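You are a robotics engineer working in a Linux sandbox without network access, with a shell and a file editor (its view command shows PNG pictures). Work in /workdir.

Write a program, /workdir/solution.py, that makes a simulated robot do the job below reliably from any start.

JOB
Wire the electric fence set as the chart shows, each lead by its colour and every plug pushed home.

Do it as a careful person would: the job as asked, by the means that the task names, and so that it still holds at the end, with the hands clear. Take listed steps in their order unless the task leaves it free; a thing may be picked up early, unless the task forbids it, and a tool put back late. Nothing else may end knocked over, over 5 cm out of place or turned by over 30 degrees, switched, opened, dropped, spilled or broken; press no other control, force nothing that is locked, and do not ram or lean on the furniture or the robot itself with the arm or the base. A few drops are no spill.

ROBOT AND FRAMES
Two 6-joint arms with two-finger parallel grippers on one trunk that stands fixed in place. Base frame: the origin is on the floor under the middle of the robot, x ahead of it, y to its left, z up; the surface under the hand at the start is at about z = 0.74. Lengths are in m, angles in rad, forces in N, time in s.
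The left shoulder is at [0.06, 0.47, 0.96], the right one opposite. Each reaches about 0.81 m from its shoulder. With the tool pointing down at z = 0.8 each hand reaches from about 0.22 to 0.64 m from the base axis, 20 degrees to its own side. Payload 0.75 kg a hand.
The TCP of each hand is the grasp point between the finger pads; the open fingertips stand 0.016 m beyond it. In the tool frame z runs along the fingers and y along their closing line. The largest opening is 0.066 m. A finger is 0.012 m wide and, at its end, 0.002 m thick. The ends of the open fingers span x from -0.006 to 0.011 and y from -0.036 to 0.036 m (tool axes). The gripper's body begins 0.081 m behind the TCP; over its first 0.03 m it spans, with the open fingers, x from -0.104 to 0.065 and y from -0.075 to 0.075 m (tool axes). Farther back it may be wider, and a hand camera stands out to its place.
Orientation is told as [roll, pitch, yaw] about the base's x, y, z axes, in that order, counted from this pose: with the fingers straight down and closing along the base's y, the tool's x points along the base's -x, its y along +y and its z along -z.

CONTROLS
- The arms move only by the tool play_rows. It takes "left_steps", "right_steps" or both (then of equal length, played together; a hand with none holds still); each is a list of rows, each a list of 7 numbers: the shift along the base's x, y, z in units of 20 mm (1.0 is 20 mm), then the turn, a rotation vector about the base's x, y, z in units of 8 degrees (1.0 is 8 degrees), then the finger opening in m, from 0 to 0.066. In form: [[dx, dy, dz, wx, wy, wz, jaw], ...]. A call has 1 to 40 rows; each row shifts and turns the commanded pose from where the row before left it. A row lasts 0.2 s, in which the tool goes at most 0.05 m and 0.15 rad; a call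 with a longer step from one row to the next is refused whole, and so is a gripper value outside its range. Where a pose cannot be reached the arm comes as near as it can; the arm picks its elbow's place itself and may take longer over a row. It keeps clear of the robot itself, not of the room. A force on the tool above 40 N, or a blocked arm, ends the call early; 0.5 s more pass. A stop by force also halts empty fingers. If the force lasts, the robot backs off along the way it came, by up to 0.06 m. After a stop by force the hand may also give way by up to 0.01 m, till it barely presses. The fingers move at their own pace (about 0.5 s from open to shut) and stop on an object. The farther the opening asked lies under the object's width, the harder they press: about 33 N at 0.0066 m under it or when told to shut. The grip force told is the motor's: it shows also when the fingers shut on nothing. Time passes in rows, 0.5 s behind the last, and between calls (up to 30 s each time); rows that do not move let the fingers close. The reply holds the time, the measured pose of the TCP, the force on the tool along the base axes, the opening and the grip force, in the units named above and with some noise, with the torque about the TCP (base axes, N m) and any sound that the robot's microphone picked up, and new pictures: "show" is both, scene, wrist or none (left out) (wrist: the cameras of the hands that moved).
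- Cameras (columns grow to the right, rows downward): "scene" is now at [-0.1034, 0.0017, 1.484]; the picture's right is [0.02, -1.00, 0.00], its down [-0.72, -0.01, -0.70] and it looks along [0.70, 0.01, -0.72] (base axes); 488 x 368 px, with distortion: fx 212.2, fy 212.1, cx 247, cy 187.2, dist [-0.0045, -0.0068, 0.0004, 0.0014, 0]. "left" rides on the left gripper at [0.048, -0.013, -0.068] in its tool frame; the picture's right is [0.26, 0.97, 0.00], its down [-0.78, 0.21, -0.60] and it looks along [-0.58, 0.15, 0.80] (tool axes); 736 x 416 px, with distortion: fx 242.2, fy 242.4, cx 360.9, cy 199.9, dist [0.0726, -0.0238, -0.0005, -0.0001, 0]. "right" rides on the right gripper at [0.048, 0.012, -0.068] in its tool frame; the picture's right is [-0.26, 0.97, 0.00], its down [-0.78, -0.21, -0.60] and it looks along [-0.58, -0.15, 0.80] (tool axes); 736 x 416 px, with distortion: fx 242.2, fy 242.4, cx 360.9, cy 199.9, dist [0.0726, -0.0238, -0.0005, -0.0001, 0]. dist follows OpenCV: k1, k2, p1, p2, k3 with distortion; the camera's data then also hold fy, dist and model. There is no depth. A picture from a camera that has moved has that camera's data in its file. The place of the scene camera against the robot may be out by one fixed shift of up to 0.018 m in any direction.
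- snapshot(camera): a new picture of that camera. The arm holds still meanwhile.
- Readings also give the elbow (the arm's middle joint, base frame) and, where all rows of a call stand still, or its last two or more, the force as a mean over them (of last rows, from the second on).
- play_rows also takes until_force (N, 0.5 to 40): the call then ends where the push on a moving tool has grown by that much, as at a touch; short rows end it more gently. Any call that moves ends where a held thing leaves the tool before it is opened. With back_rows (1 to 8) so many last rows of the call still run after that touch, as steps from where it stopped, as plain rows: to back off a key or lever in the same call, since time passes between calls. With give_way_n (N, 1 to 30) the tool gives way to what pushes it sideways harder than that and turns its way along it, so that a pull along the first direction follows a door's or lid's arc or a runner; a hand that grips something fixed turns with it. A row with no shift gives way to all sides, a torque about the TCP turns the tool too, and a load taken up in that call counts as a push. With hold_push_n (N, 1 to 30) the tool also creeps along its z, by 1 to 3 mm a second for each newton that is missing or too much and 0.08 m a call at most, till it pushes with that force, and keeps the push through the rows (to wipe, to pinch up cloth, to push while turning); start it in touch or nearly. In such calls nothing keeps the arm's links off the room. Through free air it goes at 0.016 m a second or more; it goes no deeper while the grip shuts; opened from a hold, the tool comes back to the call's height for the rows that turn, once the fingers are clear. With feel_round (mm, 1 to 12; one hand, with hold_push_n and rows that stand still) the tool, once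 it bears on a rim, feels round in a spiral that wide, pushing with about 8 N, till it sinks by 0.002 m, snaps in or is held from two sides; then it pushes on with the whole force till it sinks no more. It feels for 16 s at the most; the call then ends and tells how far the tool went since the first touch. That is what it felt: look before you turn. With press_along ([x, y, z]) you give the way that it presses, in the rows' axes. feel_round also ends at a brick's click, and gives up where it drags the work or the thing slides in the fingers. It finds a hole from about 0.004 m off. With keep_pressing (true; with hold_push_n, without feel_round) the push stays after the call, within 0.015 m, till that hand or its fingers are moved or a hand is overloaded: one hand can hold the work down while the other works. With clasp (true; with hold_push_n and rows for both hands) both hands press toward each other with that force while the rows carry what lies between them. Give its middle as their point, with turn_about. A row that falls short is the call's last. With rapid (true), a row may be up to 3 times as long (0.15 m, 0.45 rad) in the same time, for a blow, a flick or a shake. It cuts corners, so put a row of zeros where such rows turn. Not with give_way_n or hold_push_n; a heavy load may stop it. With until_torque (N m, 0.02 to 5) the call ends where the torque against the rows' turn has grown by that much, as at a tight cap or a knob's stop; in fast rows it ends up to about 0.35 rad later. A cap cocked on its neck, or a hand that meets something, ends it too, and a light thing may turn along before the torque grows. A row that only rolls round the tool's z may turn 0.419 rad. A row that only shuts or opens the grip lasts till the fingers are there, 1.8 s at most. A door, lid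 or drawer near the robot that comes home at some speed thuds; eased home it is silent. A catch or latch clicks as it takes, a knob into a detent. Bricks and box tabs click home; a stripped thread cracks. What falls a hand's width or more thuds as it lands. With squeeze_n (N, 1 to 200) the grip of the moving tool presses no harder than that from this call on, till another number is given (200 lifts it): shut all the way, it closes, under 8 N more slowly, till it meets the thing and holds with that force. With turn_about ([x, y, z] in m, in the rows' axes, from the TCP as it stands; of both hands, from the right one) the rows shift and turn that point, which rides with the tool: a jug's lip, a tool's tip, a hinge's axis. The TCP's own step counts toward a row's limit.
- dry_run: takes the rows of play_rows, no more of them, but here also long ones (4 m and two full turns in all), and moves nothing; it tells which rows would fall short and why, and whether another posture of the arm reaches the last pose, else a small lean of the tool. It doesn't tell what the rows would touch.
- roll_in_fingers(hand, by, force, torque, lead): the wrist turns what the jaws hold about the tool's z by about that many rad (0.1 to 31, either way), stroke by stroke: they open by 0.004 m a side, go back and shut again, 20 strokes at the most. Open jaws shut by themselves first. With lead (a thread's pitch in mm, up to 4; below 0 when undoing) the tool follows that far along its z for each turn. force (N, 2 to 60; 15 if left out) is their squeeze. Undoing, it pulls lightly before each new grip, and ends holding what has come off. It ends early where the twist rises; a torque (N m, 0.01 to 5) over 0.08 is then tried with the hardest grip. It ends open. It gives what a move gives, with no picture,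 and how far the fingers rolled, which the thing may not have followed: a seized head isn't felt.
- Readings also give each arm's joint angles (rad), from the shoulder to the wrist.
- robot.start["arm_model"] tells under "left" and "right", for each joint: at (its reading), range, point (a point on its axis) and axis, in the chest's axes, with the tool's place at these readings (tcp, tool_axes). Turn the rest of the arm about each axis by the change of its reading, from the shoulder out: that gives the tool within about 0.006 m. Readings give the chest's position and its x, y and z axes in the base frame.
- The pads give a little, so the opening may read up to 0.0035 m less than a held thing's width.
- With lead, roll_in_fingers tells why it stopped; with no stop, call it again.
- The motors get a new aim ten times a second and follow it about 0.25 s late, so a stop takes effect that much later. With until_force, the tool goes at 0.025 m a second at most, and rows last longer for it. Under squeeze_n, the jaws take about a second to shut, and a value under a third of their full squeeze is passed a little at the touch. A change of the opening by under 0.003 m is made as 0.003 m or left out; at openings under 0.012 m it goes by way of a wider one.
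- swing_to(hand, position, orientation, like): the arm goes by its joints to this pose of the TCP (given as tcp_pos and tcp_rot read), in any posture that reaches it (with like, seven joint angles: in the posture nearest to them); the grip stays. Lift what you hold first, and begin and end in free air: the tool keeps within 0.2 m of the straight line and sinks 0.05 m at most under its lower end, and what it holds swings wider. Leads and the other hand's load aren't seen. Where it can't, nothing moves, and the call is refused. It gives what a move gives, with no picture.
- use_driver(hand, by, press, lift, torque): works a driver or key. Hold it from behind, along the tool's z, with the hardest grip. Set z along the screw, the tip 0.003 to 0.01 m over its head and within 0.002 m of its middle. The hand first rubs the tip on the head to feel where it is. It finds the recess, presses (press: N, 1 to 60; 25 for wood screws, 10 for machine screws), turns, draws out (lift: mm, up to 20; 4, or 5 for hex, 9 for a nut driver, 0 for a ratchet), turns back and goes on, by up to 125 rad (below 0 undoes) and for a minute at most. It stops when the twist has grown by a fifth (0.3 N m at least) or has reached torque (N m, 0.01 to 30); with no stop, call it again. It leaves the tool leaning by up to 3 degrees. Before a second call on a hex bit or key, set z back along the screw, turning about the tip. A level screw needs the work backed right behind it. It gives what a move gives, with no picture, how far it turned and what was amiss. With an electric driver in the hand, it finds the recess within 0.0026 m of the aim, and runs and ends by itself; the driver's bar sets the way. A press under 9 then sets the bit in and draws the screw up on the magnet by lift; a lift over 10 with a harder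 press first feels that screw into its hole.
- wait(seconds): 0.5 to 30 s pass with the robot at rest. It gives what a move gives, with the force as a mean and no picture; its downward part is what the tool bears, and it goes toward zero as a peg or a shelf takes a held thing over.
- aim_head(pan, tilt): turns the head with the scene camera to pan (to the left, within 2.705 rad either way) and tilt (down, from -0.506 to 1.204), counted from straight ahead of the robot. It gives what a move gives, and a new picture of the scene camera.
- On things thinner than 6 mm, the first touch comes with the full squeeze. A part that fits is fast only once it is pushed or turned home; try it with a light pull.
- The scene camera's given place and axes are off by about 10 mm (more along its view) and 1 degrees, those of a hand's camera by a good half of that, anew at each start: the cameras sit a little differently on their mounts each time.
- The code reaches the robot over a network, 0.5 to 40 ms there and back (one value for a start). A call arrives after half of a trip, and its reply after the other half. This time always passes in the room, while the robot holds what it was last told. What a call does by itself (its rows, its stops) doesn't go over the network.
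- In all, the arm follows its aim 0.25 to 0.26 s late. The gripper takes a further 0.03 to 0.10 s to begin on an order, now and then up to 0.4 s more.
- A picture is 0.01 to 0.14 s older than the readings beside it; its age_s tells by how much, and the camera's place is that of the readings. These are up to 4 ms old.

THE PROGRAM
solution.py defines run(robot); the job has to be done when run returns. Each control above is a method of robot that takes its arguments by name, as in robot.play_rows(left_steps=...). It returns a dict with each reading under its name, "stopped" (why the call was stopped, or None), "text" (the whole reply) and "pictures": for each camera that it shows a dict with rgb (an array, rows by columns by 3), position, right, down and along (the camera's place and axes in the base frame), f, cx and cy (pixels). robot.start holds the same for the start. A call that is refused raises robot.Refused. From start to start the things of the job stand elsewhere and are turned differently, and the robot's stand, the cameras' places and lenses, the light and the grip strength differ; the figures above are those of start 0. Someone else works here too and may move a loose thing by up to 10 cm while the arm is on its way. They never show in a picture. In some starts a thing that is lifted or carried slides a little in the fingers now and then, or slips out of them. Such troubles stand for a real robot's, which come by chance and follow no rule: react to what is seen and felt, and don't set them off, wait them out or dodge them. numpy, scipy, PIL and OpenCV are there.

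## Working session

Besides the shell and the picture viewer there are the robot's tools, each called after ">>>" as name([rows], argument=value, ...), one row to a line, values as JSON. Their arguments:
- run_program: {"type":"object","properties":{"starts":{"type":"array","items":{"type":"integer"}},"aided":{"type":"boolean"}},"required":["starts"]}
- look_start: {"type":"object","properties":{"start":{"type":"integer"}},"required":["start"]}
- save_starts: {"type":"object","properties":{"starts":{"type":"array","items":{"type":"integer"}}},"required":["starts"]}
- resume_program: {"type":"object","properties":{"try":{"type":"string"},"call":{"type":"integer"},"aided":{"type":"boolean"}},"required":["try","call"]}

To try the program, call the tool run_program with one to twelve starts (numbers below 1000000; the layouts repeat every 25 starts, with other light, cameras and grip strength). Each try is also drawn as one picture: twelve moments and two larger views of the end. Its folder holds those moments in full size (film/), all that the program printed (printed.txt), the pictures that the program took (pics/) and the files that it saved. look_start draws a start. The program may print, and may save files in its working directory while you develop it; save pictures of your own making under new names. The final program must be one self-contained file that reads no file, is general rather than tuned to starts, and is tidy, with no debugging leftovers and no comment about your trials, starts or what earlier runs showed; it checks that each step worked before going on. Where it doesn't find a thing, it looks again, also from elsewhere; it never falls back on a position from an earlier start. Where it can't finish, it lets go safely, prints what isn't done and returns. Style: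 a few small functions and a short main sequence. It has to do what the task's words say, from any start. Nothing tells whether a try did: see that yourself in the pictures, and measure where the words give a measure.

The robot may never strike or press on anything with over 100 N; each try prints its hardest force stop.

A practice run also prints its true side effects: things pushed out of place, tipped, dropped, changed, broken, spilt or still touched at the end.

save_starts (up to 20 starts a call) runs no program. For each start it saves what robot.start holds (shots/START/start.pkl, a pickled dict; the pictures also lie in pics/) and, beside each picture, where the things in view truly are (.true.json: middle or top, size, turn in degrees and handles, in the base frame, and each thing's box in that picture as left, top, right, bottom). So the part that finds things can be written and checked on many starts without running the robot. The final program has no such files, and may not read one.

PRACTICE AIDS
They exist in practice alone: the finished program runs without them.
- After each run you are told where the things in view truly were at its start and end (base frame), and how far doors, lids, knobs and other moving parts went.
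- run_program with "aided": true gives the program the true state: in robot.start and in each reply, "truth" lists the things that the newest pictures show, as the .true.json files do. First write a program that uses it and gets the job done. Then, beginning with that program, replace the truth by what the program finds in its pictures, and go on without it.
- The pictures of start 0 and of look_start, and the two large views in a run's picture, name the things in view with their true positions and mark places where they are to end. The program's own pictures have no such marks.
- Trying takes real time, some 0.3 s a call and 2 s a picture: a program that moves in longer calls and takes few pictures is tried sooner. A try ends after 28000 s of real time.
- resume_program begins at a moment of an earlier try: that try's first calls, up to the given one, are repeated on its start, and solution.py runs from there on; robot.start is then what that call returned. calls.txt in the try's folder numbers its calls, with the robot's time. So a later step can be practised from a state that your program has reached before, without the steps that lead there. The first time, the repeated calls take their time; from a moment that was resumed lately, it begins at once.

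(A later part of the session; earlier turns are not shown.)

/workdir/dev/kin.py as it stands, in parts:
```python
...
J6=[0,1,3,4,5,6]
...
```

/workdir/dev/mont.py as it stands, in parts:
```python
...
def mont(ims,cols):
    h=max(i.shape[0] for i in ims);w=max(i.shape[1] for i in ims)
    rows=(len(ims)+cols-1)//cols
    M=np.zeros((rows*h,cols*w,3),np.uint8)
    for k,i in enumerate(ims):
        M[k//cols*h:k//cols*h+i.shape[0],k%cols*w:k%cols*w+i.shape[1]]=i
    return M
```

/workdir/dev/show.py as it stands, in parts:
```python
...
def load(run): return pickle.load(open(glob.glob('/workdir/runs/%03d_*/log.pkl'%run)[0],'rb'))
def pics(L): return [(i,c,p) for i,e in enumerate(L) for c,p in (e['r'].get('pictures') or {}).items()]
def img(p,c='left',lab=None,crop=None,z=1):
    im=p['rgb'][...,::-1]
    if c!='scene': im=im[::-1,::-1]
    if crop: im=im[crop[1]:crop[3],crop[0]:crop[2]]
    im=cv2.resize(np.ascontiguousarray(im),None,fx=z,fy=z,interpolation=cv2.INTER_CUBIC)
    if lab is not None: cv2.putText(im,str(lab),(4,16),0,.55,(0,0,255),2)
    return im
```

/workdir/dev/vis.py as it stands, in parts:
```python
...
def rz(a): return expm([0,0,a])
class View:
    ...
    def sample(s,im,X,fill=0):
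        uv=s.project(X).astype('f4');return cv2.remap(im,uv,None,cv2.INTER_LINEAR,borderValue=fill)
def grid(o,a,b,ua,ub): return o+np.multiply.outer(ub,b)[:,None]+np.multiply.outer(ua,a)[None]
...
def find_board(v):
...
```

```bash
cd /workdir; ls dev runs; cat dev/kin.py; cat dev/arm.py
```

```text
dev:
__pycache__
arm.py
geo.py
kin.py
mont.py
ortho.png
ortho.py
plot.py
rb.py
sfm.pkl
sfm.py
show.py
vis.py

runs:
003_start0
004_start0
005_start0
006_start0
007_start0
008_start0
009_start0
010_start0
011_start0
012_start0
012_start13
012_start18
012_start20
012_start3
012_start7
import numpy as np
from scipy.spatial.transform import Rotation as Rot
R0=np.diag([-1.,1,-1])
def rot(rpy): return Rot.from_euler('xyz',rpy).as_matrix()@R0
def rpy(R): return Rot.from_matrix(R@R0).as_euler('xyz')
def expm(w): return Rot.from_rotvec(w).as_matrix()
def logm(R): return Rot.from_matrix(R).as_rotvec()
J6=[0,1,3,4,5,6]
class Kin:
    def __init__(s,start,h):
        m=start['arm_model'][h]
        c=np.array([0,0,0.96])
        s.q0=np.array(m['at'])[J6];s.pt=np.array(m['point'])[J6]+c;s.ax=np.array(m['axis'])[J6]
        s.ax/=np.linalg.norm(s.ax,axis=1)[:,None]
        s.p0=np.array(m['tcp'])+c;s.R0=Rot.from_matrix(np.array(m['tool_axes']).T).as_matrix()
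    def fk(s,q,jac=False):
        R=np.eye(3);t=np.zeros(3);A=[];P=[]
        for a,p,d in zip(s.ax,s.pt,q-s.q0):
            A.append(R@a);P.append(R@p+t)
            E=expm(a*d);t=t+R@(p-E@p);R=R@E
        p=R@s.p0+t;R=R@s.R0
        if jac:
            A=np.array(A);P=np.array(P)
            return p,R,np.r_[np.cross(A,p-P).T,A.T]
        return p,R
    def ik(s,p,R,q):
        q=np.array(q,float)
        for _ in range(30):
            a,B,J=s.fk(q,True)
            e=np.r_[p-a,logm(R@B.T)]
            d=np.linalg.solve(J.T@J+1e-6*np.eye(6),J.T@e)
            q+=d*min(1,0.4/np.abs(d).max())
            if np.abs(d).max()<1e-6:break
        return q
import numpy as np,pickle
from kin import *
BAND=np.array([3,13,9,3,5,4])*1e-3
class Log:
    def __init__(s,robot):
        s.r=robot;s.last=robot.start;s.log=[dict(name='start',kw={},r=robot.start,tag='start')];s.tag=''
    def call(s,name,**kw):
        r=getattr(s.r,name)(**kw)
        s.log.append(dict(name=name,kw=kw,r=r,tag=s.tag))
        if 'left_tcp_pos' in r: s.last=r
        x=[l for l in r['text'].split('\n') if not l.startswith(('left_','right_','time','chest','head','left joints','right joints','stops so','taken'))]
        if x: print('   >>',x,[k for k in r if not k.startswith(('left','right','chest','head'))])
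        return r
    def save(s): pickle.dump(s.log,open('log.pkl','wb'))
class Arm:
    def __init__(s,io,h):
        s.io=io;s.h=h;s.K=Kin(io.r.start,h);s.jaw=0.066;s.aim=s.q;s.up=BAND.copy();s.down=-BAND
    @property
    def q(s): return np.array(s.io.last[s.h+'_joint angles'])[J6]
    @property
    def pose(s): return np.array(s.io.last[s.h+'_tcp_pos']),rot(s.io.last[s.h+'_tcp_rot'])
    def swing(s,p,R,like=None):
        q=s.K.ik(np.array(p),R,s.q if like is None else like)
        r=s.io.call('swing_to',hand=s.h,position=list(map(float,p)),orientation=list(map(float,rpy(R))),like=list(map(float,np.insert(q,2,0))))
        s.aim=q;s.io.log[-1]['aim']=q
        return r
    def play(s,aims,rest=0,show='none',**kw):
        rows=[];p,R=s.K.fk(s.aim)
        for a in aims:
            p2,R2=s.K.fk(a);rows.append([*((p2-p)/0.02),*(np.degrees(logm(R2@R.T))/8),s.jaw]);p,R=p2,R2
        rows+=[[0,0,0,0,0,0,s.jaw]]*rest
        r=s.io.call('play_rows',**{s.h+'_steps':[[float(x) for x in w] for w in rows]},show=show,**kw)
        if len(aims):s.aim=aims[-1]
        if r['stopped'] or 'out of reach' in r['text']:
            print('  !',r['stopped'],[l for l in r['text'].split('\n') if 'reach' in l]);s.aim=s.q
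        s.io.log[-1]['aim']=s.aim
        return r
    def line(s,p,R=None,step=0.02,learn=True,**kw):
        p=np.array(p,float);q=q0=s.q;p0,R0_=s.K.fk(q)
        R=R0_ if R is None else (rot(np.radians(R)) if np.ndim(R)==1 else R)
        w=logm(R@R0_.T);n=int(max(1,np.ceil(np.linalg.norm(p-p0)/step),np.ceil(np.linalg.norm(w)/0.08)))
        aims=[];lag=s.aim-q;ref=q.copy();sg=np.zeros(6)
        for t in np.arange(1,n+1)/n:
            q=s.K.ik(p0+t*(p-p0),expm(t*w)@R0_,q)
            d=q-ref;mv=abs(d)>0.001
            sg=np.where(mv,np.sign(d),sg);ref=np.where(mv,q,ref)
            aims.append(q+np.where(sg>0,s.up,np.where(sg<0,s.down,(s.up+s.down)/2)))
        r=s.play(aims,**kw)
        if learn and not r['stopped']:
            d=s.q-q0;lag=s.aim-s.q
            s.up=np.where((sg>0)&(d>0.003),0.3*s.up+0.7*lag,s.up);s.down=np.where((sg<0)&(d<-0.003),0.3*s.down+0.7*lag,s.down)
        s.io.log[-1]['goal']=(p,R)
        if s.io.tag: print(s.io.tag,s.h[0],p.round(4),'err',((s.pose[0]-p)*1e3).round(1),np.degrees(logm(s.pose[1]@R.T)).round(1),'lag',((s.aim-s.q)*1e3).round().astype(int),'F',r[s.h+'_wrist_force'],r[s.h+'_width'])
        return r
    def grip(s,w,n=3,**kw):
        s.jaw=w;return s.play([],rest=n,**kw)
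```

```bash
cd /workdir; cat dev/vis.py; cat dev/show.py; cat solution.py; cat dev/mont.py
```

```text
import numpy as np,cv2
from kin import *
TABLE=0.74;SOCKET_Z=0.792
SOCKET_Y=np.array([.3705,.240,.170,.060,0,-.060,-.165,-.225,-.327,-.387])
WOOD=np.array([200.,165,115])
def rz(a): return expm([0,0,a])
class View:
    def __init__(s,p,C=None,R=None):
        s.rgb=p['rgb'];s.f=np.array([p['f'],p['fy']]);s.c=np.array([p['cx'],p['cy']]);s.k=np.array(p['dist'],float)
        s.C=np.array(p['position']) if C is None else C
        s.R=Rot.from_matrix(np.array([p['right'],p['down'],p['along']]).T).as_matrix() if R is None else R
    def pixel(s,y):
        n=y[...,:2]/np.maximum(y[...,2:],1e-3);n=n*np.minimum(1,2.0/np.maximum(np.linalg.norm(n,axis=-1,keepdims=True),1e-9))
        a,b=n[...,0],n[...,1];r=a*a+b*b;k1,k2,p1,p2,k3=s.k;g=1+r*(k1+r*(k2+r*k3))
        return np.stack([a*g+2*p1*a*b+p2*(r+2*a*a),b*g+p1*(r+2*b*b)+2*p2*a*b],-1)*s.f+s.c
    def project(s,X): return s.pixel((X-s.C)@s.R)
    def ray(s,uv):
        K=np.array([[s.f[0],0,s.c[0]],[0,s.f[1],s.c[1]],[0,0,1]])
        n=cv2.undistortPoints(np.array(uv,float).reshape(1,1,2),K,s.k).ravel()
        return s.R@np.r_[n,1]
    def hit(s,uv,p,n):
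        r=s.ray(uv);return s.C+r*((p-s.C)@n)/(r@n)
    def sample(s,im,X,fill=0):
        uv=s.project(X).astype('f4');return cv2.remap(im,uv,None,cv2.INTER_LINEAR,borderValue=fill)
def grid(o,a,b,ua,ub): return o+np.multiply.outer(ub,b)[:,None]+np.multiply.outer(ua,a)[None]
def balanced(v):
    X=grid(np.array([0,0,TABLE]),[0,1,0],[1,0,0],np.arange(-.5,.5,.01),np.arange(.28,.48,.01))
    px=v.sample(v.rgb,X).reshape(-1,3).astype(float)
    px=px[(px[:,0]>1.25*px[:,2])&(px[:,0]>90)]
    return v.rgb.astype('f4')*(WOOD/np.median(px,0)).astype('f4')
def colour(im,name):
    r,g,b=cv2.split(im);s=(r+g+b)/3+8
    m={'yellow':lambda:np.minimum((g-.62*r-.38*b)/s/.09-1,(r/(g+4)-.75)*8),
       'green':lambda:np.minimum((g-r)/s*4-.8,(g-b)/s*6-.6),
       'red':lambda:(r-g)/s*3.5-2.3,
       'blue':lambda:(b-r)/s*3-1.2,
       'black':lambda:np.minimum((105-s)/25,(.36-abs(r-b)/s-abs(g-(r+b)/2)/s)*6)}[name]()
    return np.clip(m,-1,1)
def blobs(m,least):
    n,lab,st,cen=cv2.connectedComponentsWithStats(m.astype(np.uint8))
    return [(st[i,4],cen[i]) for i in range(1,n) if st[i,4]>=least]
def find_board(v):
    im=balanced(v);up=np.array([0,0,1.]);k=np.ones((3,3),np.uint8)
    spots=[[(a,v.hit(c,up*0.81,up)) for a,c in blobs(cv2.morphologyEx(cv2.morphologyEx((colour(im,n)>0).astype(np.uint8),cv2.MORPH_CLOSE,k),cv2.MORPH_OPEN,k),150)] for n in('green','yellow')]
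    pairs=[(a*b,g,y) for a,g in spots[0] for b,y in spots[1] if abs(np.linalg.norm(g-y)-.357)<.05 and g[1]-y[1]>.25 and .35<g[0]<.8]
    if not pairs: return None
    _,g,y=max(pairs,key=lambda p:p[0])
    d=g-y;yaw=np.arctan2(-d[0],d[1])+np.arctan2(.015,.357)
    o=g-rz(yaw)@[.035,0,0];o[2]=SOCKET_Z
    return o,yaw
import sys;sys.path.insert(0,'/workdir/dev')
from mont import *
import pickle,glob
def load(run): return pickle.load(open(glob.glob('/workdir/runs/%03d_*/log.pkl'%run)[0],'rb'))
def pics(L): return [(i,c,p) for i,e in enumerate(L) for c,p in (e['r'].get('pictures') or {}).items()]
def img(p,c='left',lab=None,crop=None,z=1):
    im=p['rgb'][...,::-1]
    if c!='scene': im=im[::-1,::-1]
    if crop: im=im[crop[1]:crop[3],crop[0]:crop[2]]
    im=cv2.resize(np.ascontiguousarray(im),None,fx=z,fy=z,interpolation=cv2.INTER_CUBIC)
    if lab is not None: cv2.putText(im,str(lab),(4,16),0,.55,(0,0,255),2)
    return im
import sys;sys.path.insert(0,'/workdir/dev')
from arm import *
from vis import *
def run(robot):
    io=Log(robot);l=Arm(io,'left');r=Arm(io,'right')
    for a in(l,r): a.up[1]-=0.02;a.down[1]-=0.02;a.up[2]-=0.006;a.down[2]-=0.006
    r.swing([0.33,-0.47,1.0],rot([0,0,0]))
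    l.swing([0.33,0.47,1.0],rot([0,0,0]))
    io.tag='scene'
    o,yaw=find_board(View(io.call('aim_head',pan=0.0,tilt=0.85)['pictures']['scene']));B=rz(yaw)
    print(o,np.degrees(yaw))
    io.tag=''
    rng=np.random.default_rng(int(o[0]*1e5))
    for a,sg in((l,1),(r,-1)):
        a.line([0.30,sg*0.3,0.90],[0,10,0])
        for w in(0.066,0.04,0.026,0.012):
            a.grip(w,show='wrist');io.log[-1]['tag']='finger'
        a.jaw=0.066
        ks=[0,0,1,1,2,2,3,3,4,3,2,1,0,1,2,3] if sg>0 else [9,9,8,7,7,6,6,5,4,5,6,7,8,9,7,6]
        for i,k in enumerate(ks):
            for t in range(100):
                near=i%2==0
                if i<9: d=[-.07,rng.uniform(-.02,.02),.01] if near else [-.13,rng.uniform(-.03,.03),rng.uniform(0,.09)];e=[rng.uniform(-10,10),rng.uniform(-40,-20),rng.uniform(-10,10)]
                else: d=[-.15,rng.uniform(-.05,.05),.01];e=[rng.uniform(-5,5),rng.uniform(-35,-20),rng.uniform(-70,70)]
                p=o+B@(np.array(d)+[0,SOCKET_Y[k],0]);R=B@rot(np.radians(e))
                q=a.q;p0,R0_=a.K.fk(q);w=logm(R@R0_.T);ok=True
                for u in np.linspace(0.2,1,5):
                    q=a.K.ik(p0+u*(p-p0),expm(u*w)@R0_,q);ok&=q[1]<1.12 and q[2]>.3 and q[4]>.25 and abs(q[5])<2.8 and abs(q[3])<2.2
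                if ok: break
            if ok: a.line(p,R,show='wrist');io.log[-1]['tag']='cal'
        a.line(a.pose[0]+[-.03,0,.1],[0,-10,0])
        a.swing([0.33,sg*0.47,1.0],rot([0,0,0]))
    io.save()
import cv2,numpy as np,sys
def mont(ims,cols):
    h=max(i.shape[0] for i in ims);w=max(i.shape[1] for i in ims)
    rows=(len(ims)+cols-1)//cols
    M=np.zeros((rows*h,cols*w,3),np.uint8)
    for k,i in enumerate(ims):
        M[k//cols*h:k//cols*h+i.shape[0],k%cols*w:k%cols*w+i.shape[1]]=i
    return M
```

```bash
cd /workdir; ls runs/012_start7 runs/012_start7/film; cat runs/012_start7/printed.txt | head -50; cat runs/012_start7/calls.txt | cut -c1-200 | head -70
```

```text
runs/012_start7:
calls.txt
film
film.png
log.pkl
pics
printed.txt
solution.py

runs/012_start7/film:
00_0s.png
01_5s.png
02_17s.png
03_22s.png
04_34s.png
05_40s.png
06_51s.png
07_58s.png
08_70s.png
09_76s.png
10_89s.png
11_89s.png
[0.61087365 0.13474589 0.792     ] -0.41244718919381285
   >> ['stopped in row 9 (left hand): the force on the tool passed its limit at 47 N (the readings are from after the stop); the commanded pose is now the measured one'] ['stopped', 'text', 'time', 'stops so far', 'stopped in row 9 (left hand)', 'truth', 'pictures']
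  ! stopped in row 9 (left hand): the force on the tool passed its limit at 47 N (the readings are from after the stop); the commanded pose is now the measured one []
   >> ['stopped in row 7 (left hand): the force on the tool passed its limit at 53 N (the readings are from after the stop); the commanded pose is now the measured one'] ['stopped', 'text', 'time', 'stops so far', 'stopped in row 7 (left hand)', 'truth', 'pictures']
  ! stopped in row 7 (left hand): the force on the tool passed its limit at 53 N (the readings are from after the stop); the commanded pose is now the measured one []
   >> ['stopped in row 7 (left hand): the force on the tool passed its limit at 48 N (the readings are from after the stop); the commanded pose is now the measured one'] ['stopped', 'text', 'time', 'stops so far', 'stopped in row 7 (left hand)', 'truth', 'pictures']
  ! stopped in row 7 (left hand): the force on the tool passed its limit at 48 N (the readings are from after the stop); the commanded pose is now the measured one []
   >> ['stopped in row 5 (left hand): the force on the tool passed its limit at 46 N (the readings are from after the stop); the commanded pose is now the measured one'] ['stopped', 'text', 'time', 'stops so far', 'stopped in row 5 (left hand)', 'truth', 'pictures']
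  ! stopped in row 5 (left hand): the force on the tool passed its limit at 46 N (the readings are from after the stop); the commanded pose is now the measured one []
   >> ['stopped in row 13 (right hand): the force on the tool passed its limit at 40 N (the readings are from after the stop); the commanded pose is now the measured one'] ['stopped', 'text', 'time', 'stops so far', 'stopped in row 13 (right hand)', 'truth', 'pictures']
  ! stopped in row 13 (right hand): the force on the tool passed its limit at 40 N (the readings are from after the stop); the commanded pose is now the measured one []
   >> ['stopped in row 5 (right hand): the force on the tool passed its limit at 46 N (the readings are from after the stop); the commanded pose is now the measured one'] ['stopped', 'text', 'time', 'stops so far', 'stopped in row 5 (right hand)', 'truth', 'pictures']
  ! stopped in row 5 (right hand): the force on the tool passed its limit at 46 N (the readings are from after the stop); the commanded pose is now the measured one []
   >> ['stopped in row 3 (right hand): the force on the tool passed its limit at 49 N (the readings are from after the stop); the commanded pose is now the measured one'] ['stopped', 'text', 'time', 'stops so far', 'stopped in row 3 (right hand)', 'truth', 'pictures']
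  ! stopped in row 3 (right hand): the force on the tool passed its limit at 49 N (the readings are from after the stop); the commanded pose is now the measured one []
   >> ['stopped in row 4 (right hand): the force on the tool passed its limit at 40 N (the readings are from after the stop); the commanded pose is now the measured one'] ['stopped', 'text', 'time', 'stops so far', 'stopped in row 4 (right hand)', 'truth', 'pictures']
  ! stopped in row 4 (right hand): the force on the tool passed its limit at 40 N (the readings are from after the stop); the commanded pose is now the measured one []
   >> ['stopped in row 3 (right hand): the force on the tool passed its limit at 48 N (the readings are from after the stop); the commanded pose is now the measured one'] ['stopped', 'text', 'time', 'stops so far', 'stopped in row 3 (right hand)', 'truth', 'pictures']
  ! stopped in row 3 (right hand): the force on the tool passed its limit at 48 N (the readings are from after the stop); the commanded pose is now the measured one []
   >> ['stopped in row 3 (right hand): the force on the tool passed its limit at 45 N (the readings are from after the stop); the commanded pose is now the measured one'] ['stopped', 'text', 'time', 'stops so far', 'stopped in row 3 (right hand)', 'truth', 'pictures']
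  ! stopped in row 3 (right hand): the force on the tool passed its limit at 45 N (the readings are from after the stop); the commanded pose is now the measured one []
   >> ['stopped in row 5 (right hand): the force on the tool passed its limit at 55 N (the readings are from after the stop); the commanded pose is now the measured one'] ['stopped', 'text', 'time', 'stops so far', 'stopped in row 5 (right hand)', 'truth', 'pictures']
  ! stopped in row 5 (right hand): the force on the tool passed its limit at 55 N (the readings are from after the stop); the commanded pose is now the measured one []
   >> ['stopped in row 4 (right hand): the force on the tool passed its limit at 43 N (the readings are from after the stop); the commanded pose is now the measured one'] ['stopped', 'text', 'time', 'stops so far', 'stopped in row 4 (right hand)', 'truth', 'pictures']
  ! stopped in row 4 (right hand): the force on the tool passed its limit at 43 N (the readings are from after the stop); the commanded pose is now the measured one []
   >> ['stopped in row 4 (right hand): the force on the tool passed its limit at 44 N (the readings are from after the stop); the commanded pose is now the measured one'] ['stopped', 'text', 'time', 'stops so far', 'stopped in row 4 (right hand)', 'truth', 'pictures']
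  ! stopped in row 4 (right hand): the force on the tool passed its limit at 44 N (the readings are from after the stop); the commanded pose is now the measured one []
1 2.2 s swing_to
2 4.0 s swing_to
3 5.0 s aim_head
4 7.6 s play_rows
5 8.7 s play_rows
6 10.1 s play_rows
7 11.4 s play_rows
8 12.8 s play_rows
9 16.8 s play_rows
10 18.1 s play_rows
11 20.6 s play_rows
12 22.1 s play_rows
13 24.0 s play_rows
14 25.4 s play_rows
15 27.3 s play_rows
16 28.5 s play_rows
17 30.2 s play_rows
18 31.5 s play_rows
19 33.9 s play_rows
20 35.9 s play_rows
21 38.2 s play_rows
22 40.2 s play_rows
23 41.8 s play_rows
24 43.5 s play_rows
25 45.5 s play_rows
26 46.9 s swing_to
27 49.5 s play_rows
28 50.6 s play_rows
29 52.0 s play_rows
30 53.1 s play_rows
31 54.7 s play_rows
32 58.4 s play_rows
33 59.6 s play_rows
34 60.9 s play_rows
35 62.5 s play_rows
36 63.5 s play_rows
37 64.8 s play_rows
38 65.8 s play_rows
39 67.0 s play_rows
40 69.8 s play_rows
41 71.0 s play_rows
42 72.3 s play_rows
43 76.5 s play_rows
44 81.5 s play_rows
45 83.6 s play_rows
46 84.8 s play_rows
47 87.3 s play_rows
48 89.3 s swing_to
```

View /workdir/start0/pics/000_scene.png

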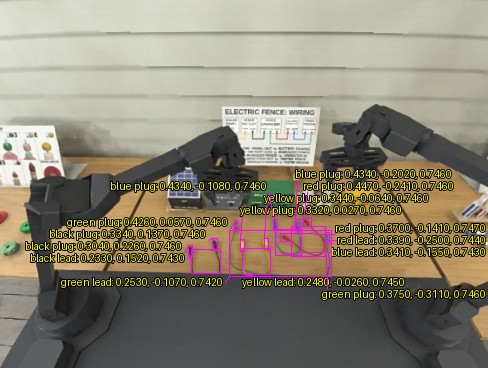

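```bash
cd /workdir; cat > /tmp/a.py <<'E'
import sys;sys.path.insert(0,'/workdir/dev')
from show import *
from kin import *
np.set_printoptions(precision=3,suppress=True,linewidth=200)
L=pickle.load(open('runs/012_start7/log.pkl','rb'))
for i,e in enumerate(L):
    if e['tag']=='cal':
        h='left' if 'left_steps' in e['kw'] else 'right'
        r=e['r'];print(i,h,'goal',e['goal'][0],'at',r[h+'_tcp_pos'],np.degrees(r[h+'_tcp_rot']).round(),np.array(r[h+'_joint angles'])[J6],r[h+'_wrist_force'],'STOP' if r['stopped'] else '')
E
python3 /tmp/a.py
```

```text
9 left goal [0.544 0.5   0.802] at [0.5369, 0.4958, 0.8014] [  5. -24.   1.] [-0.014  0.473  1.902 -0.269  0.368  0.26 ] [-24.4, -4.2, 19.4] 
10 left goal [0.484 0.536 0.845] at [0.4824, 0.5413, 0.8445] [ -9. -22.   1.] [-0.283  0.288  2.026  0.485  0.555 -0.668] [8.2, 1.4, -4.3] 
11 left goal [0.543 0.389 0.802] at [0.5319, 0.4304, 0.8079] [ -4. -26.  -1.] [ 0.065  0.438  1.951  0.152  0.304 -0.108] [3.7, -1.0, 0.3] STOP
12 left goal [0.483 0.395 0.856] at [0.4887, 0.3974, 0.8691] [  1. -29.   5.] [ 0.246  0.201  2.093 -0.45   0.408  0.717] [8.3, -2.0, -3.9] 
13 left goal [0.542 0.307 0.802] at [0.5309, 0.3375, 0.8325] [  1. -29.   0.] [ 0.349  0.422  1.883 -0.476  0.412  0.759] [4.9, -2.2, -1.9] STOP
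14 left goal [0.482 0.283 0.81 ] at [0.4813, 0.2839, 0.8119] [  8. -36.  -7.] [ 0.579  0.424  2.056 -1.244  0.408  1.611] [0.8, -0.5, 2.5] 
15 left goal [0.541 0.177 0.802] at [0.5256, 0.2094, 0.8091] [  4. -35.  -1.] [ 0.66   0.611  1.681 -0.852  0.553  1.339] [-5.3, 0.1, 6.8] STOP
16 left goal [0.481 0.194 0.81 ] at [0.4781, 0.1947, 0.8143] [ -7. -36.   8.] [ 0.73   0.503  1.89  -1.07   0.431  1.749] [7.9, -6.5, -5.2] 
17 left goal [0.541 0.143 0.802] at [0.5217, 0.1477, 0.807] [ -0. -36.   6.] [ 0.766  0.707  1.508 -0.808  0.654  1.45 ] [8.3, -9.1, -6.2] STOP
18 left goal [0.461 0.151 0.802] at [0.4637, 0.1393, 0.81] [  2. -29.  -2.] [ 0.827  0.606  1.639 -0.641  0.656  1.264] [7.1, -7.3, -5.5] 
19 left goal [0.462 0.277 0.802] at [0.4615, 0.2724, 0.8086] [ -3. -23.  33.] [ 0.613  0.466  1.878 -0.588  0.674  1.623] [8.0, -4.1, -5.3] 
20 left goal [0.462 0.34  0.802] at [0.4669, 0.3324, 0.8171] [ -6. -31.  61.] [ 0.567  0.478  1.873 -0.74   0.867  2.122] [-6.4, 4.0, 1.8] 
21 left goal [0.463 0.497 0.802] at [0.4624, 0.4982, 0.8083] [  4. -19.  26.] [ 0.038  0.333  2.1   -0.483  0.489  0.904] [4.9, -0.5, -4.2] 
22 left goal [0.463 0.378 0.802] at [0.4604, 0.3675, 0.8091] [  2. -31.  43.] [ 0.496  0.431  2.002 -0.834  0.745  1.888] [-5.6, 4.0, 1.8] 
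23 left goal [0.462 0.271 0.802] at [0.4673, 0.2735, 0.8037] [  3. -32.  43.] [ 0.686  0.581  1.74  -0.721  0.925  1.92 ] [-5.3, 4.9, 1.7] 
24 left goal [0.462 0.238 0.802] at [0.4616, 0.2409, 0.7992] [  5. -31.  18.] [ 0.73   0.543  1.833 -0.82   0.726  1.681] [7.3, -7.0, -5.7] 
32 right goal [ 0.538 -0.251  0.802] at [0.5335, -0.2509, 0.8048] [ 10. -34.  -9.] [ 0.513  0.545  1.843 -0.906  0.269  1.442] [-1.1, 0.2, 0.4] STOP
33 right goal [ 0.478 -0.245  0.815] at [0.4812, -0.2393, 0.8253] [  0. -29.  -8.] [ 0.642  0.457  1.852 -0.674  0.571  1.309] [-0.1, -0.8, -6.5] 
34 right goal [ 0.538 -0.207  0.802] at [0.537, -0.2067, 0.8134] [  2. -37. -13.] [ 0.667  0.639  1.623 -0.887  0.607  1.559] [-24.4, -12.9, 12.6] 
35 right goal [ 0.479 -0.069  0.798] at [0.5359, -0.1949, 0.8108] [  1. -36. -12.] [ 0.686  0.663  1.583 -0.85   0.634  1.524] [-4.5, -2.3, 6.6] STOP
36 right goal [ 0.539 -0.092  0.802] at [0.5365, -0.1941, 0.8116] [  0. -34. -10.] [ 0.675  0.663  1.559 -0.761  0.646  1.41 ] [-5.3, -1.6, 6.9] STOP
37 right goal [ 0.48  -0.043  0.818] at [0.5358, -0.1934, 0.812] [ -0. -32. -10.] [ 0.67   0.668  1.529 -0.682  0.677  1.33 ] [-2.0, 1.8, 5.9] STOP
38 right goal [ 0.54  -0.046  0.802] at [0.536, -0.193, 0.8136] [ -3. -31.  -8.] [ 0.674  0.681  1.497 -0.658  0.724  1.278] [-3.6, 0.3, 6.8] STOP
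39 right goal [0.48  0.082 0.85 ] at [0.5345, -0.1893, 0.8134] [ -5. -30.  -7.] [ 0.686  0.702  1.449 -0.625  0.791  1.239] [-3.9, -0.2, 6.9] STOP
40 right goal [0.46  0.061 0.802] at [0.5358, -0.1874, 0.8102] [ -4. -28.  -6.] [ 0.672  0.702  1.452 -0.581  0.756  1.171] [-0.5, 0.3, 4.9] STOP
41 right goal [ 0.46  -0.006  0.802] at [0.5357, -0.1874, 0.8103] [ -5. -28.  -5.] [ 0.679  0.707  1.442 -0.595  0.775  1.176] [-3.8, -0.8, 7.6] STOP
42 right goal [ 0.46  -0.042  0.802] at [0.5311, -0.1856, 0.8092] [ -6. -28. -12.] [ 0.698  0.74   1.379 -0.585  0.883  1.269] [0.4, 2.2, 3.7] STOP
43 right goal [ 0.459 -0.169  0.802] at [0.4642, -0.1645, 0.8075] [  7. -25.  63.] [ 0.518  0.581  1.676  0.562  0.663 -1.014] [-8.6, -4.5, 2.2] 
44 right goal [ 0.458 -0.219  0.802] at [0.4667, -0.2161, 0.8087] [ -2. -28. -31.] [ 0.75   0.6    1.651 -0.634  0.892  1.702] [-7.3, -6.8, 2.9] 
45 right goal [ 0.459 -0.067  0.802] at [0.4636, -0.0669, 0.8029] [ -2. -37. -37.] [ 0.993  1.04   0.862 -0.646  1.379  1.826] [-9.4, -15.2, 2.4] 
46 right goal [ 0.46  -0.044  0.802] at [0.461, -0.0427, 0.8051] [  1. -26. -41.] [ 0.969  1.072  0.726 -0.468  1.393  1.772] [-10.8, -16.2, 1.4] 
```

View /workdir/runs/012_start7/film.png

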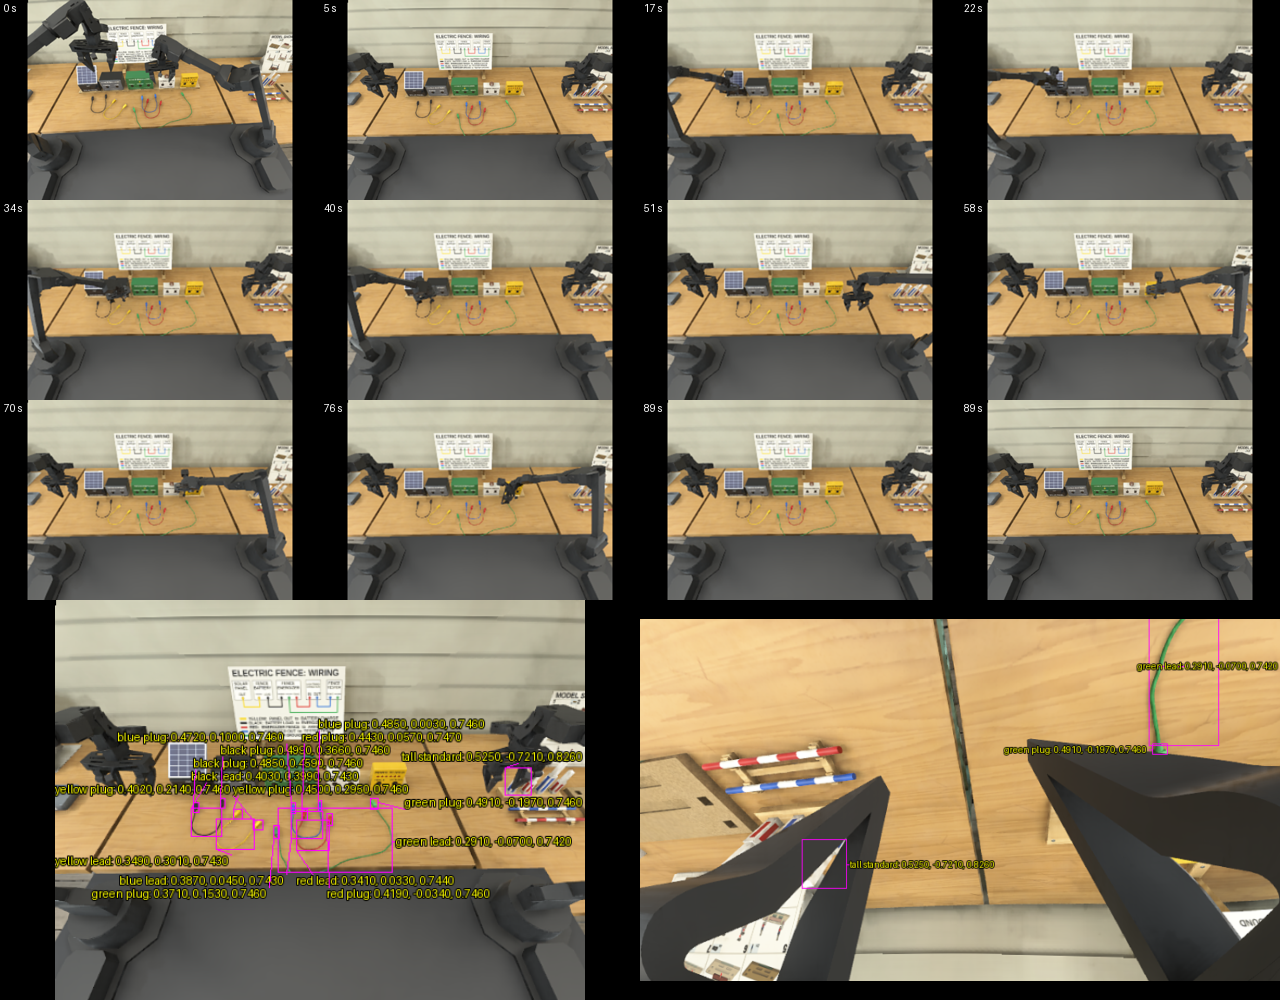

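```bash
cd /workdir; cat > /tmp/a.py <<'E'
import sys;sys.path.insert(0,'/workdir/dev')
from show import *
L=pickle.load(open('runs/012_start7/log.pkl','rb'))
P=[(i,c,p) for i,c,p in pics(L) if i in(9,11,15,17,32,36)]
cv2.imwrite('/tmp/m.png',mont([img(p,c,i) for i,c,p in P],2))
from vis import *
for s in (0,3,7,13,18,20):
    L=pickle.load(open('runs/012_start%d/log.pkl'%s,'rb'))
    p=L[3]['r']['pictures']['scene'];v=View(p);print(s,find_board(v),p['position'],p['along'])
    T=L[3]['r']['truth']
    if s==7: print(T[:3])
E
python3 /tmp/a.py
```

```text
0 (array([ 0.47214606, -0.08928441,  0.792     ]), np.float64(-0.02138045877276073)) [-0.1069 -0.      1.4792] [ 6.612e-01  1.000e-04 -7.502e-01]
3 (array([0.58826482, 0.07770722, 0.792     ]), np.float64(-0.009577054215955248)) [-1.069e-01  2.000e-04  1.479e+00] [ 0.6603  0.0012 -0.751 ]
7 (array([0.61087365, 0.13474589, 0.792     ]), np.float64(-0.007198561442028011)) [-0.107  0.     1.479] [ 0.6604  0.     -0.7509]
[{'name': 'yellow lead', 'centre': [0.349, 0.301, 0.743], 'corners': [[0.427, 0.309, 0.746], [0.338, 0.348, 0.742], [0.303, 0.292, 0.742], [0.379, 0.228, 0.746]], 'top_z': 0.746}, {'name': 'yellow plug', 'centre': [0.45, 0.295, 0.746], 'size': [0.013, 0.013, 0.038], 'yaw': -121.0, 'tilt': 90, 'foot_top_z': [0.74, 0.753]}, {'name': 'yellow plug', 'centre': [0.402, 0.214, 0.746], 'size': [0.013, 0.013, 0.038], 'yaw': -121.0, 'tilt': 90, 'foot_top_z': [0.74, 0.753]}]
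13 (array([0.5555007, 0.0157271, 0.792    ]), np.float64(-0.0030068851509362504)) [-1.0700e-01  1.0000e-04  1.4791e+00] [ 6.603e-01  7.000e-04 -7.510e-01]
18 (array([ 4.79157209e-01, -1.57756422e-04,  7.92000000e-01]), np.float64(-0.036008699090871864)) [-1.0690e-01 -1.0000e-04  1.4791e+00] [ 6.606e-01 -6.000e-04 -7.507e-01]
20 (array([ 0.56003826, -0.10495498,  0.792     ]), np.float64(-0.03154548380520448)) [-1.0690e-01 -2.0000e-04  1.4791e+00] [ 6.610e-01 -7.000e-04 -7.504e-01]
```

View /tmp/m.png

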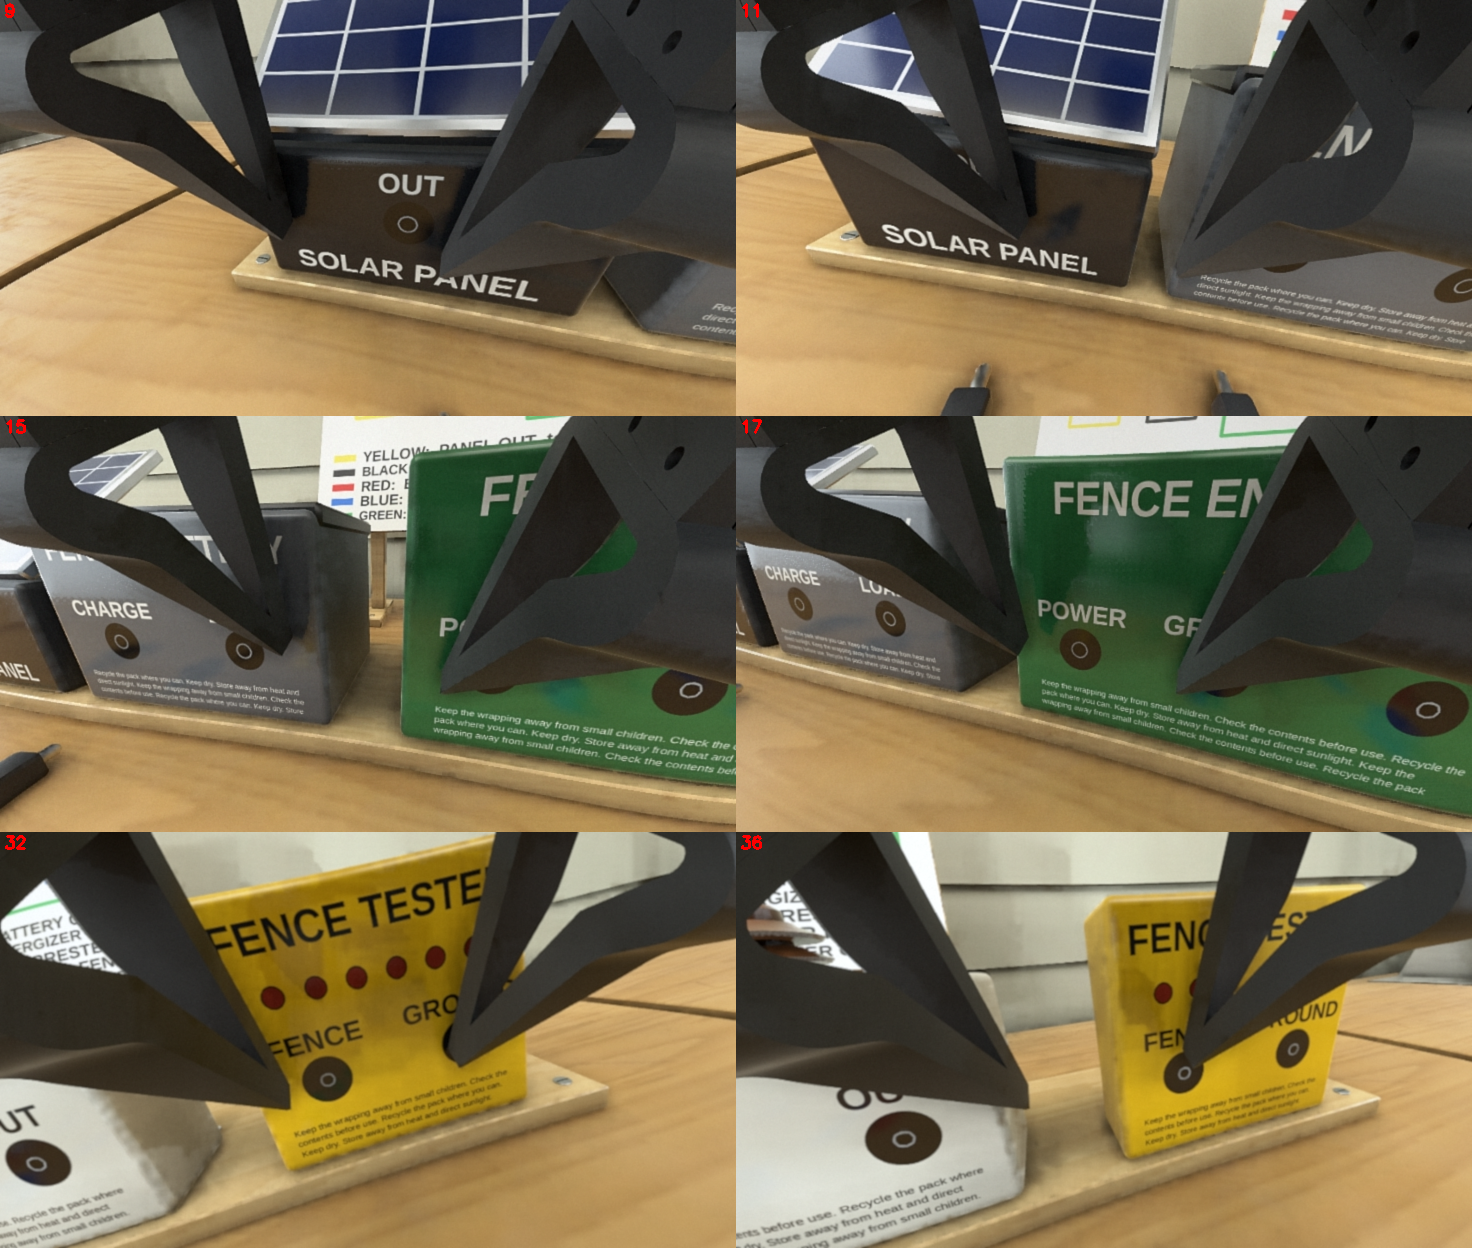

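```bash
cd /workdir
cat > /tmp/a.py <<'E'
import sys;sys.path.insert(0,'/workdir/dev')
from show import *
from vis import *
ims=[]
for s in (0,3,7,13,18,20):
    L=pickle.load(open('runs/012_start%d/log.pkl'%s,'rb'))
    o,yaw=find_board(View(L[3]['r']['pictures']['scene']))
    P=[(i,c,p) for i,c,p in pics(L) if L[i]['tag']=='cal']
    for i,c,p in (P[3],P[-11]):
        v=View(p);B=rz(yaw);y0=((v.C-o)@B)[1]
        X=grid(o,B[:,1],[0,0,1],y0+np.arange(.22,-.22,-.0006),np.arange(.06,-.06,-.0006))
        im=v.sample(v.rgb,X)[...,::-1].copy();cv2.putText(im,'%d %d %s'%(s,i,c),(4,16),0,.55,(0,0,255),2);ims.append(im)
cv2.imwrite('/tmp/m.png',mont(ims,2))
E
python3 /tmp/a.py
```

```text
(no output)
```

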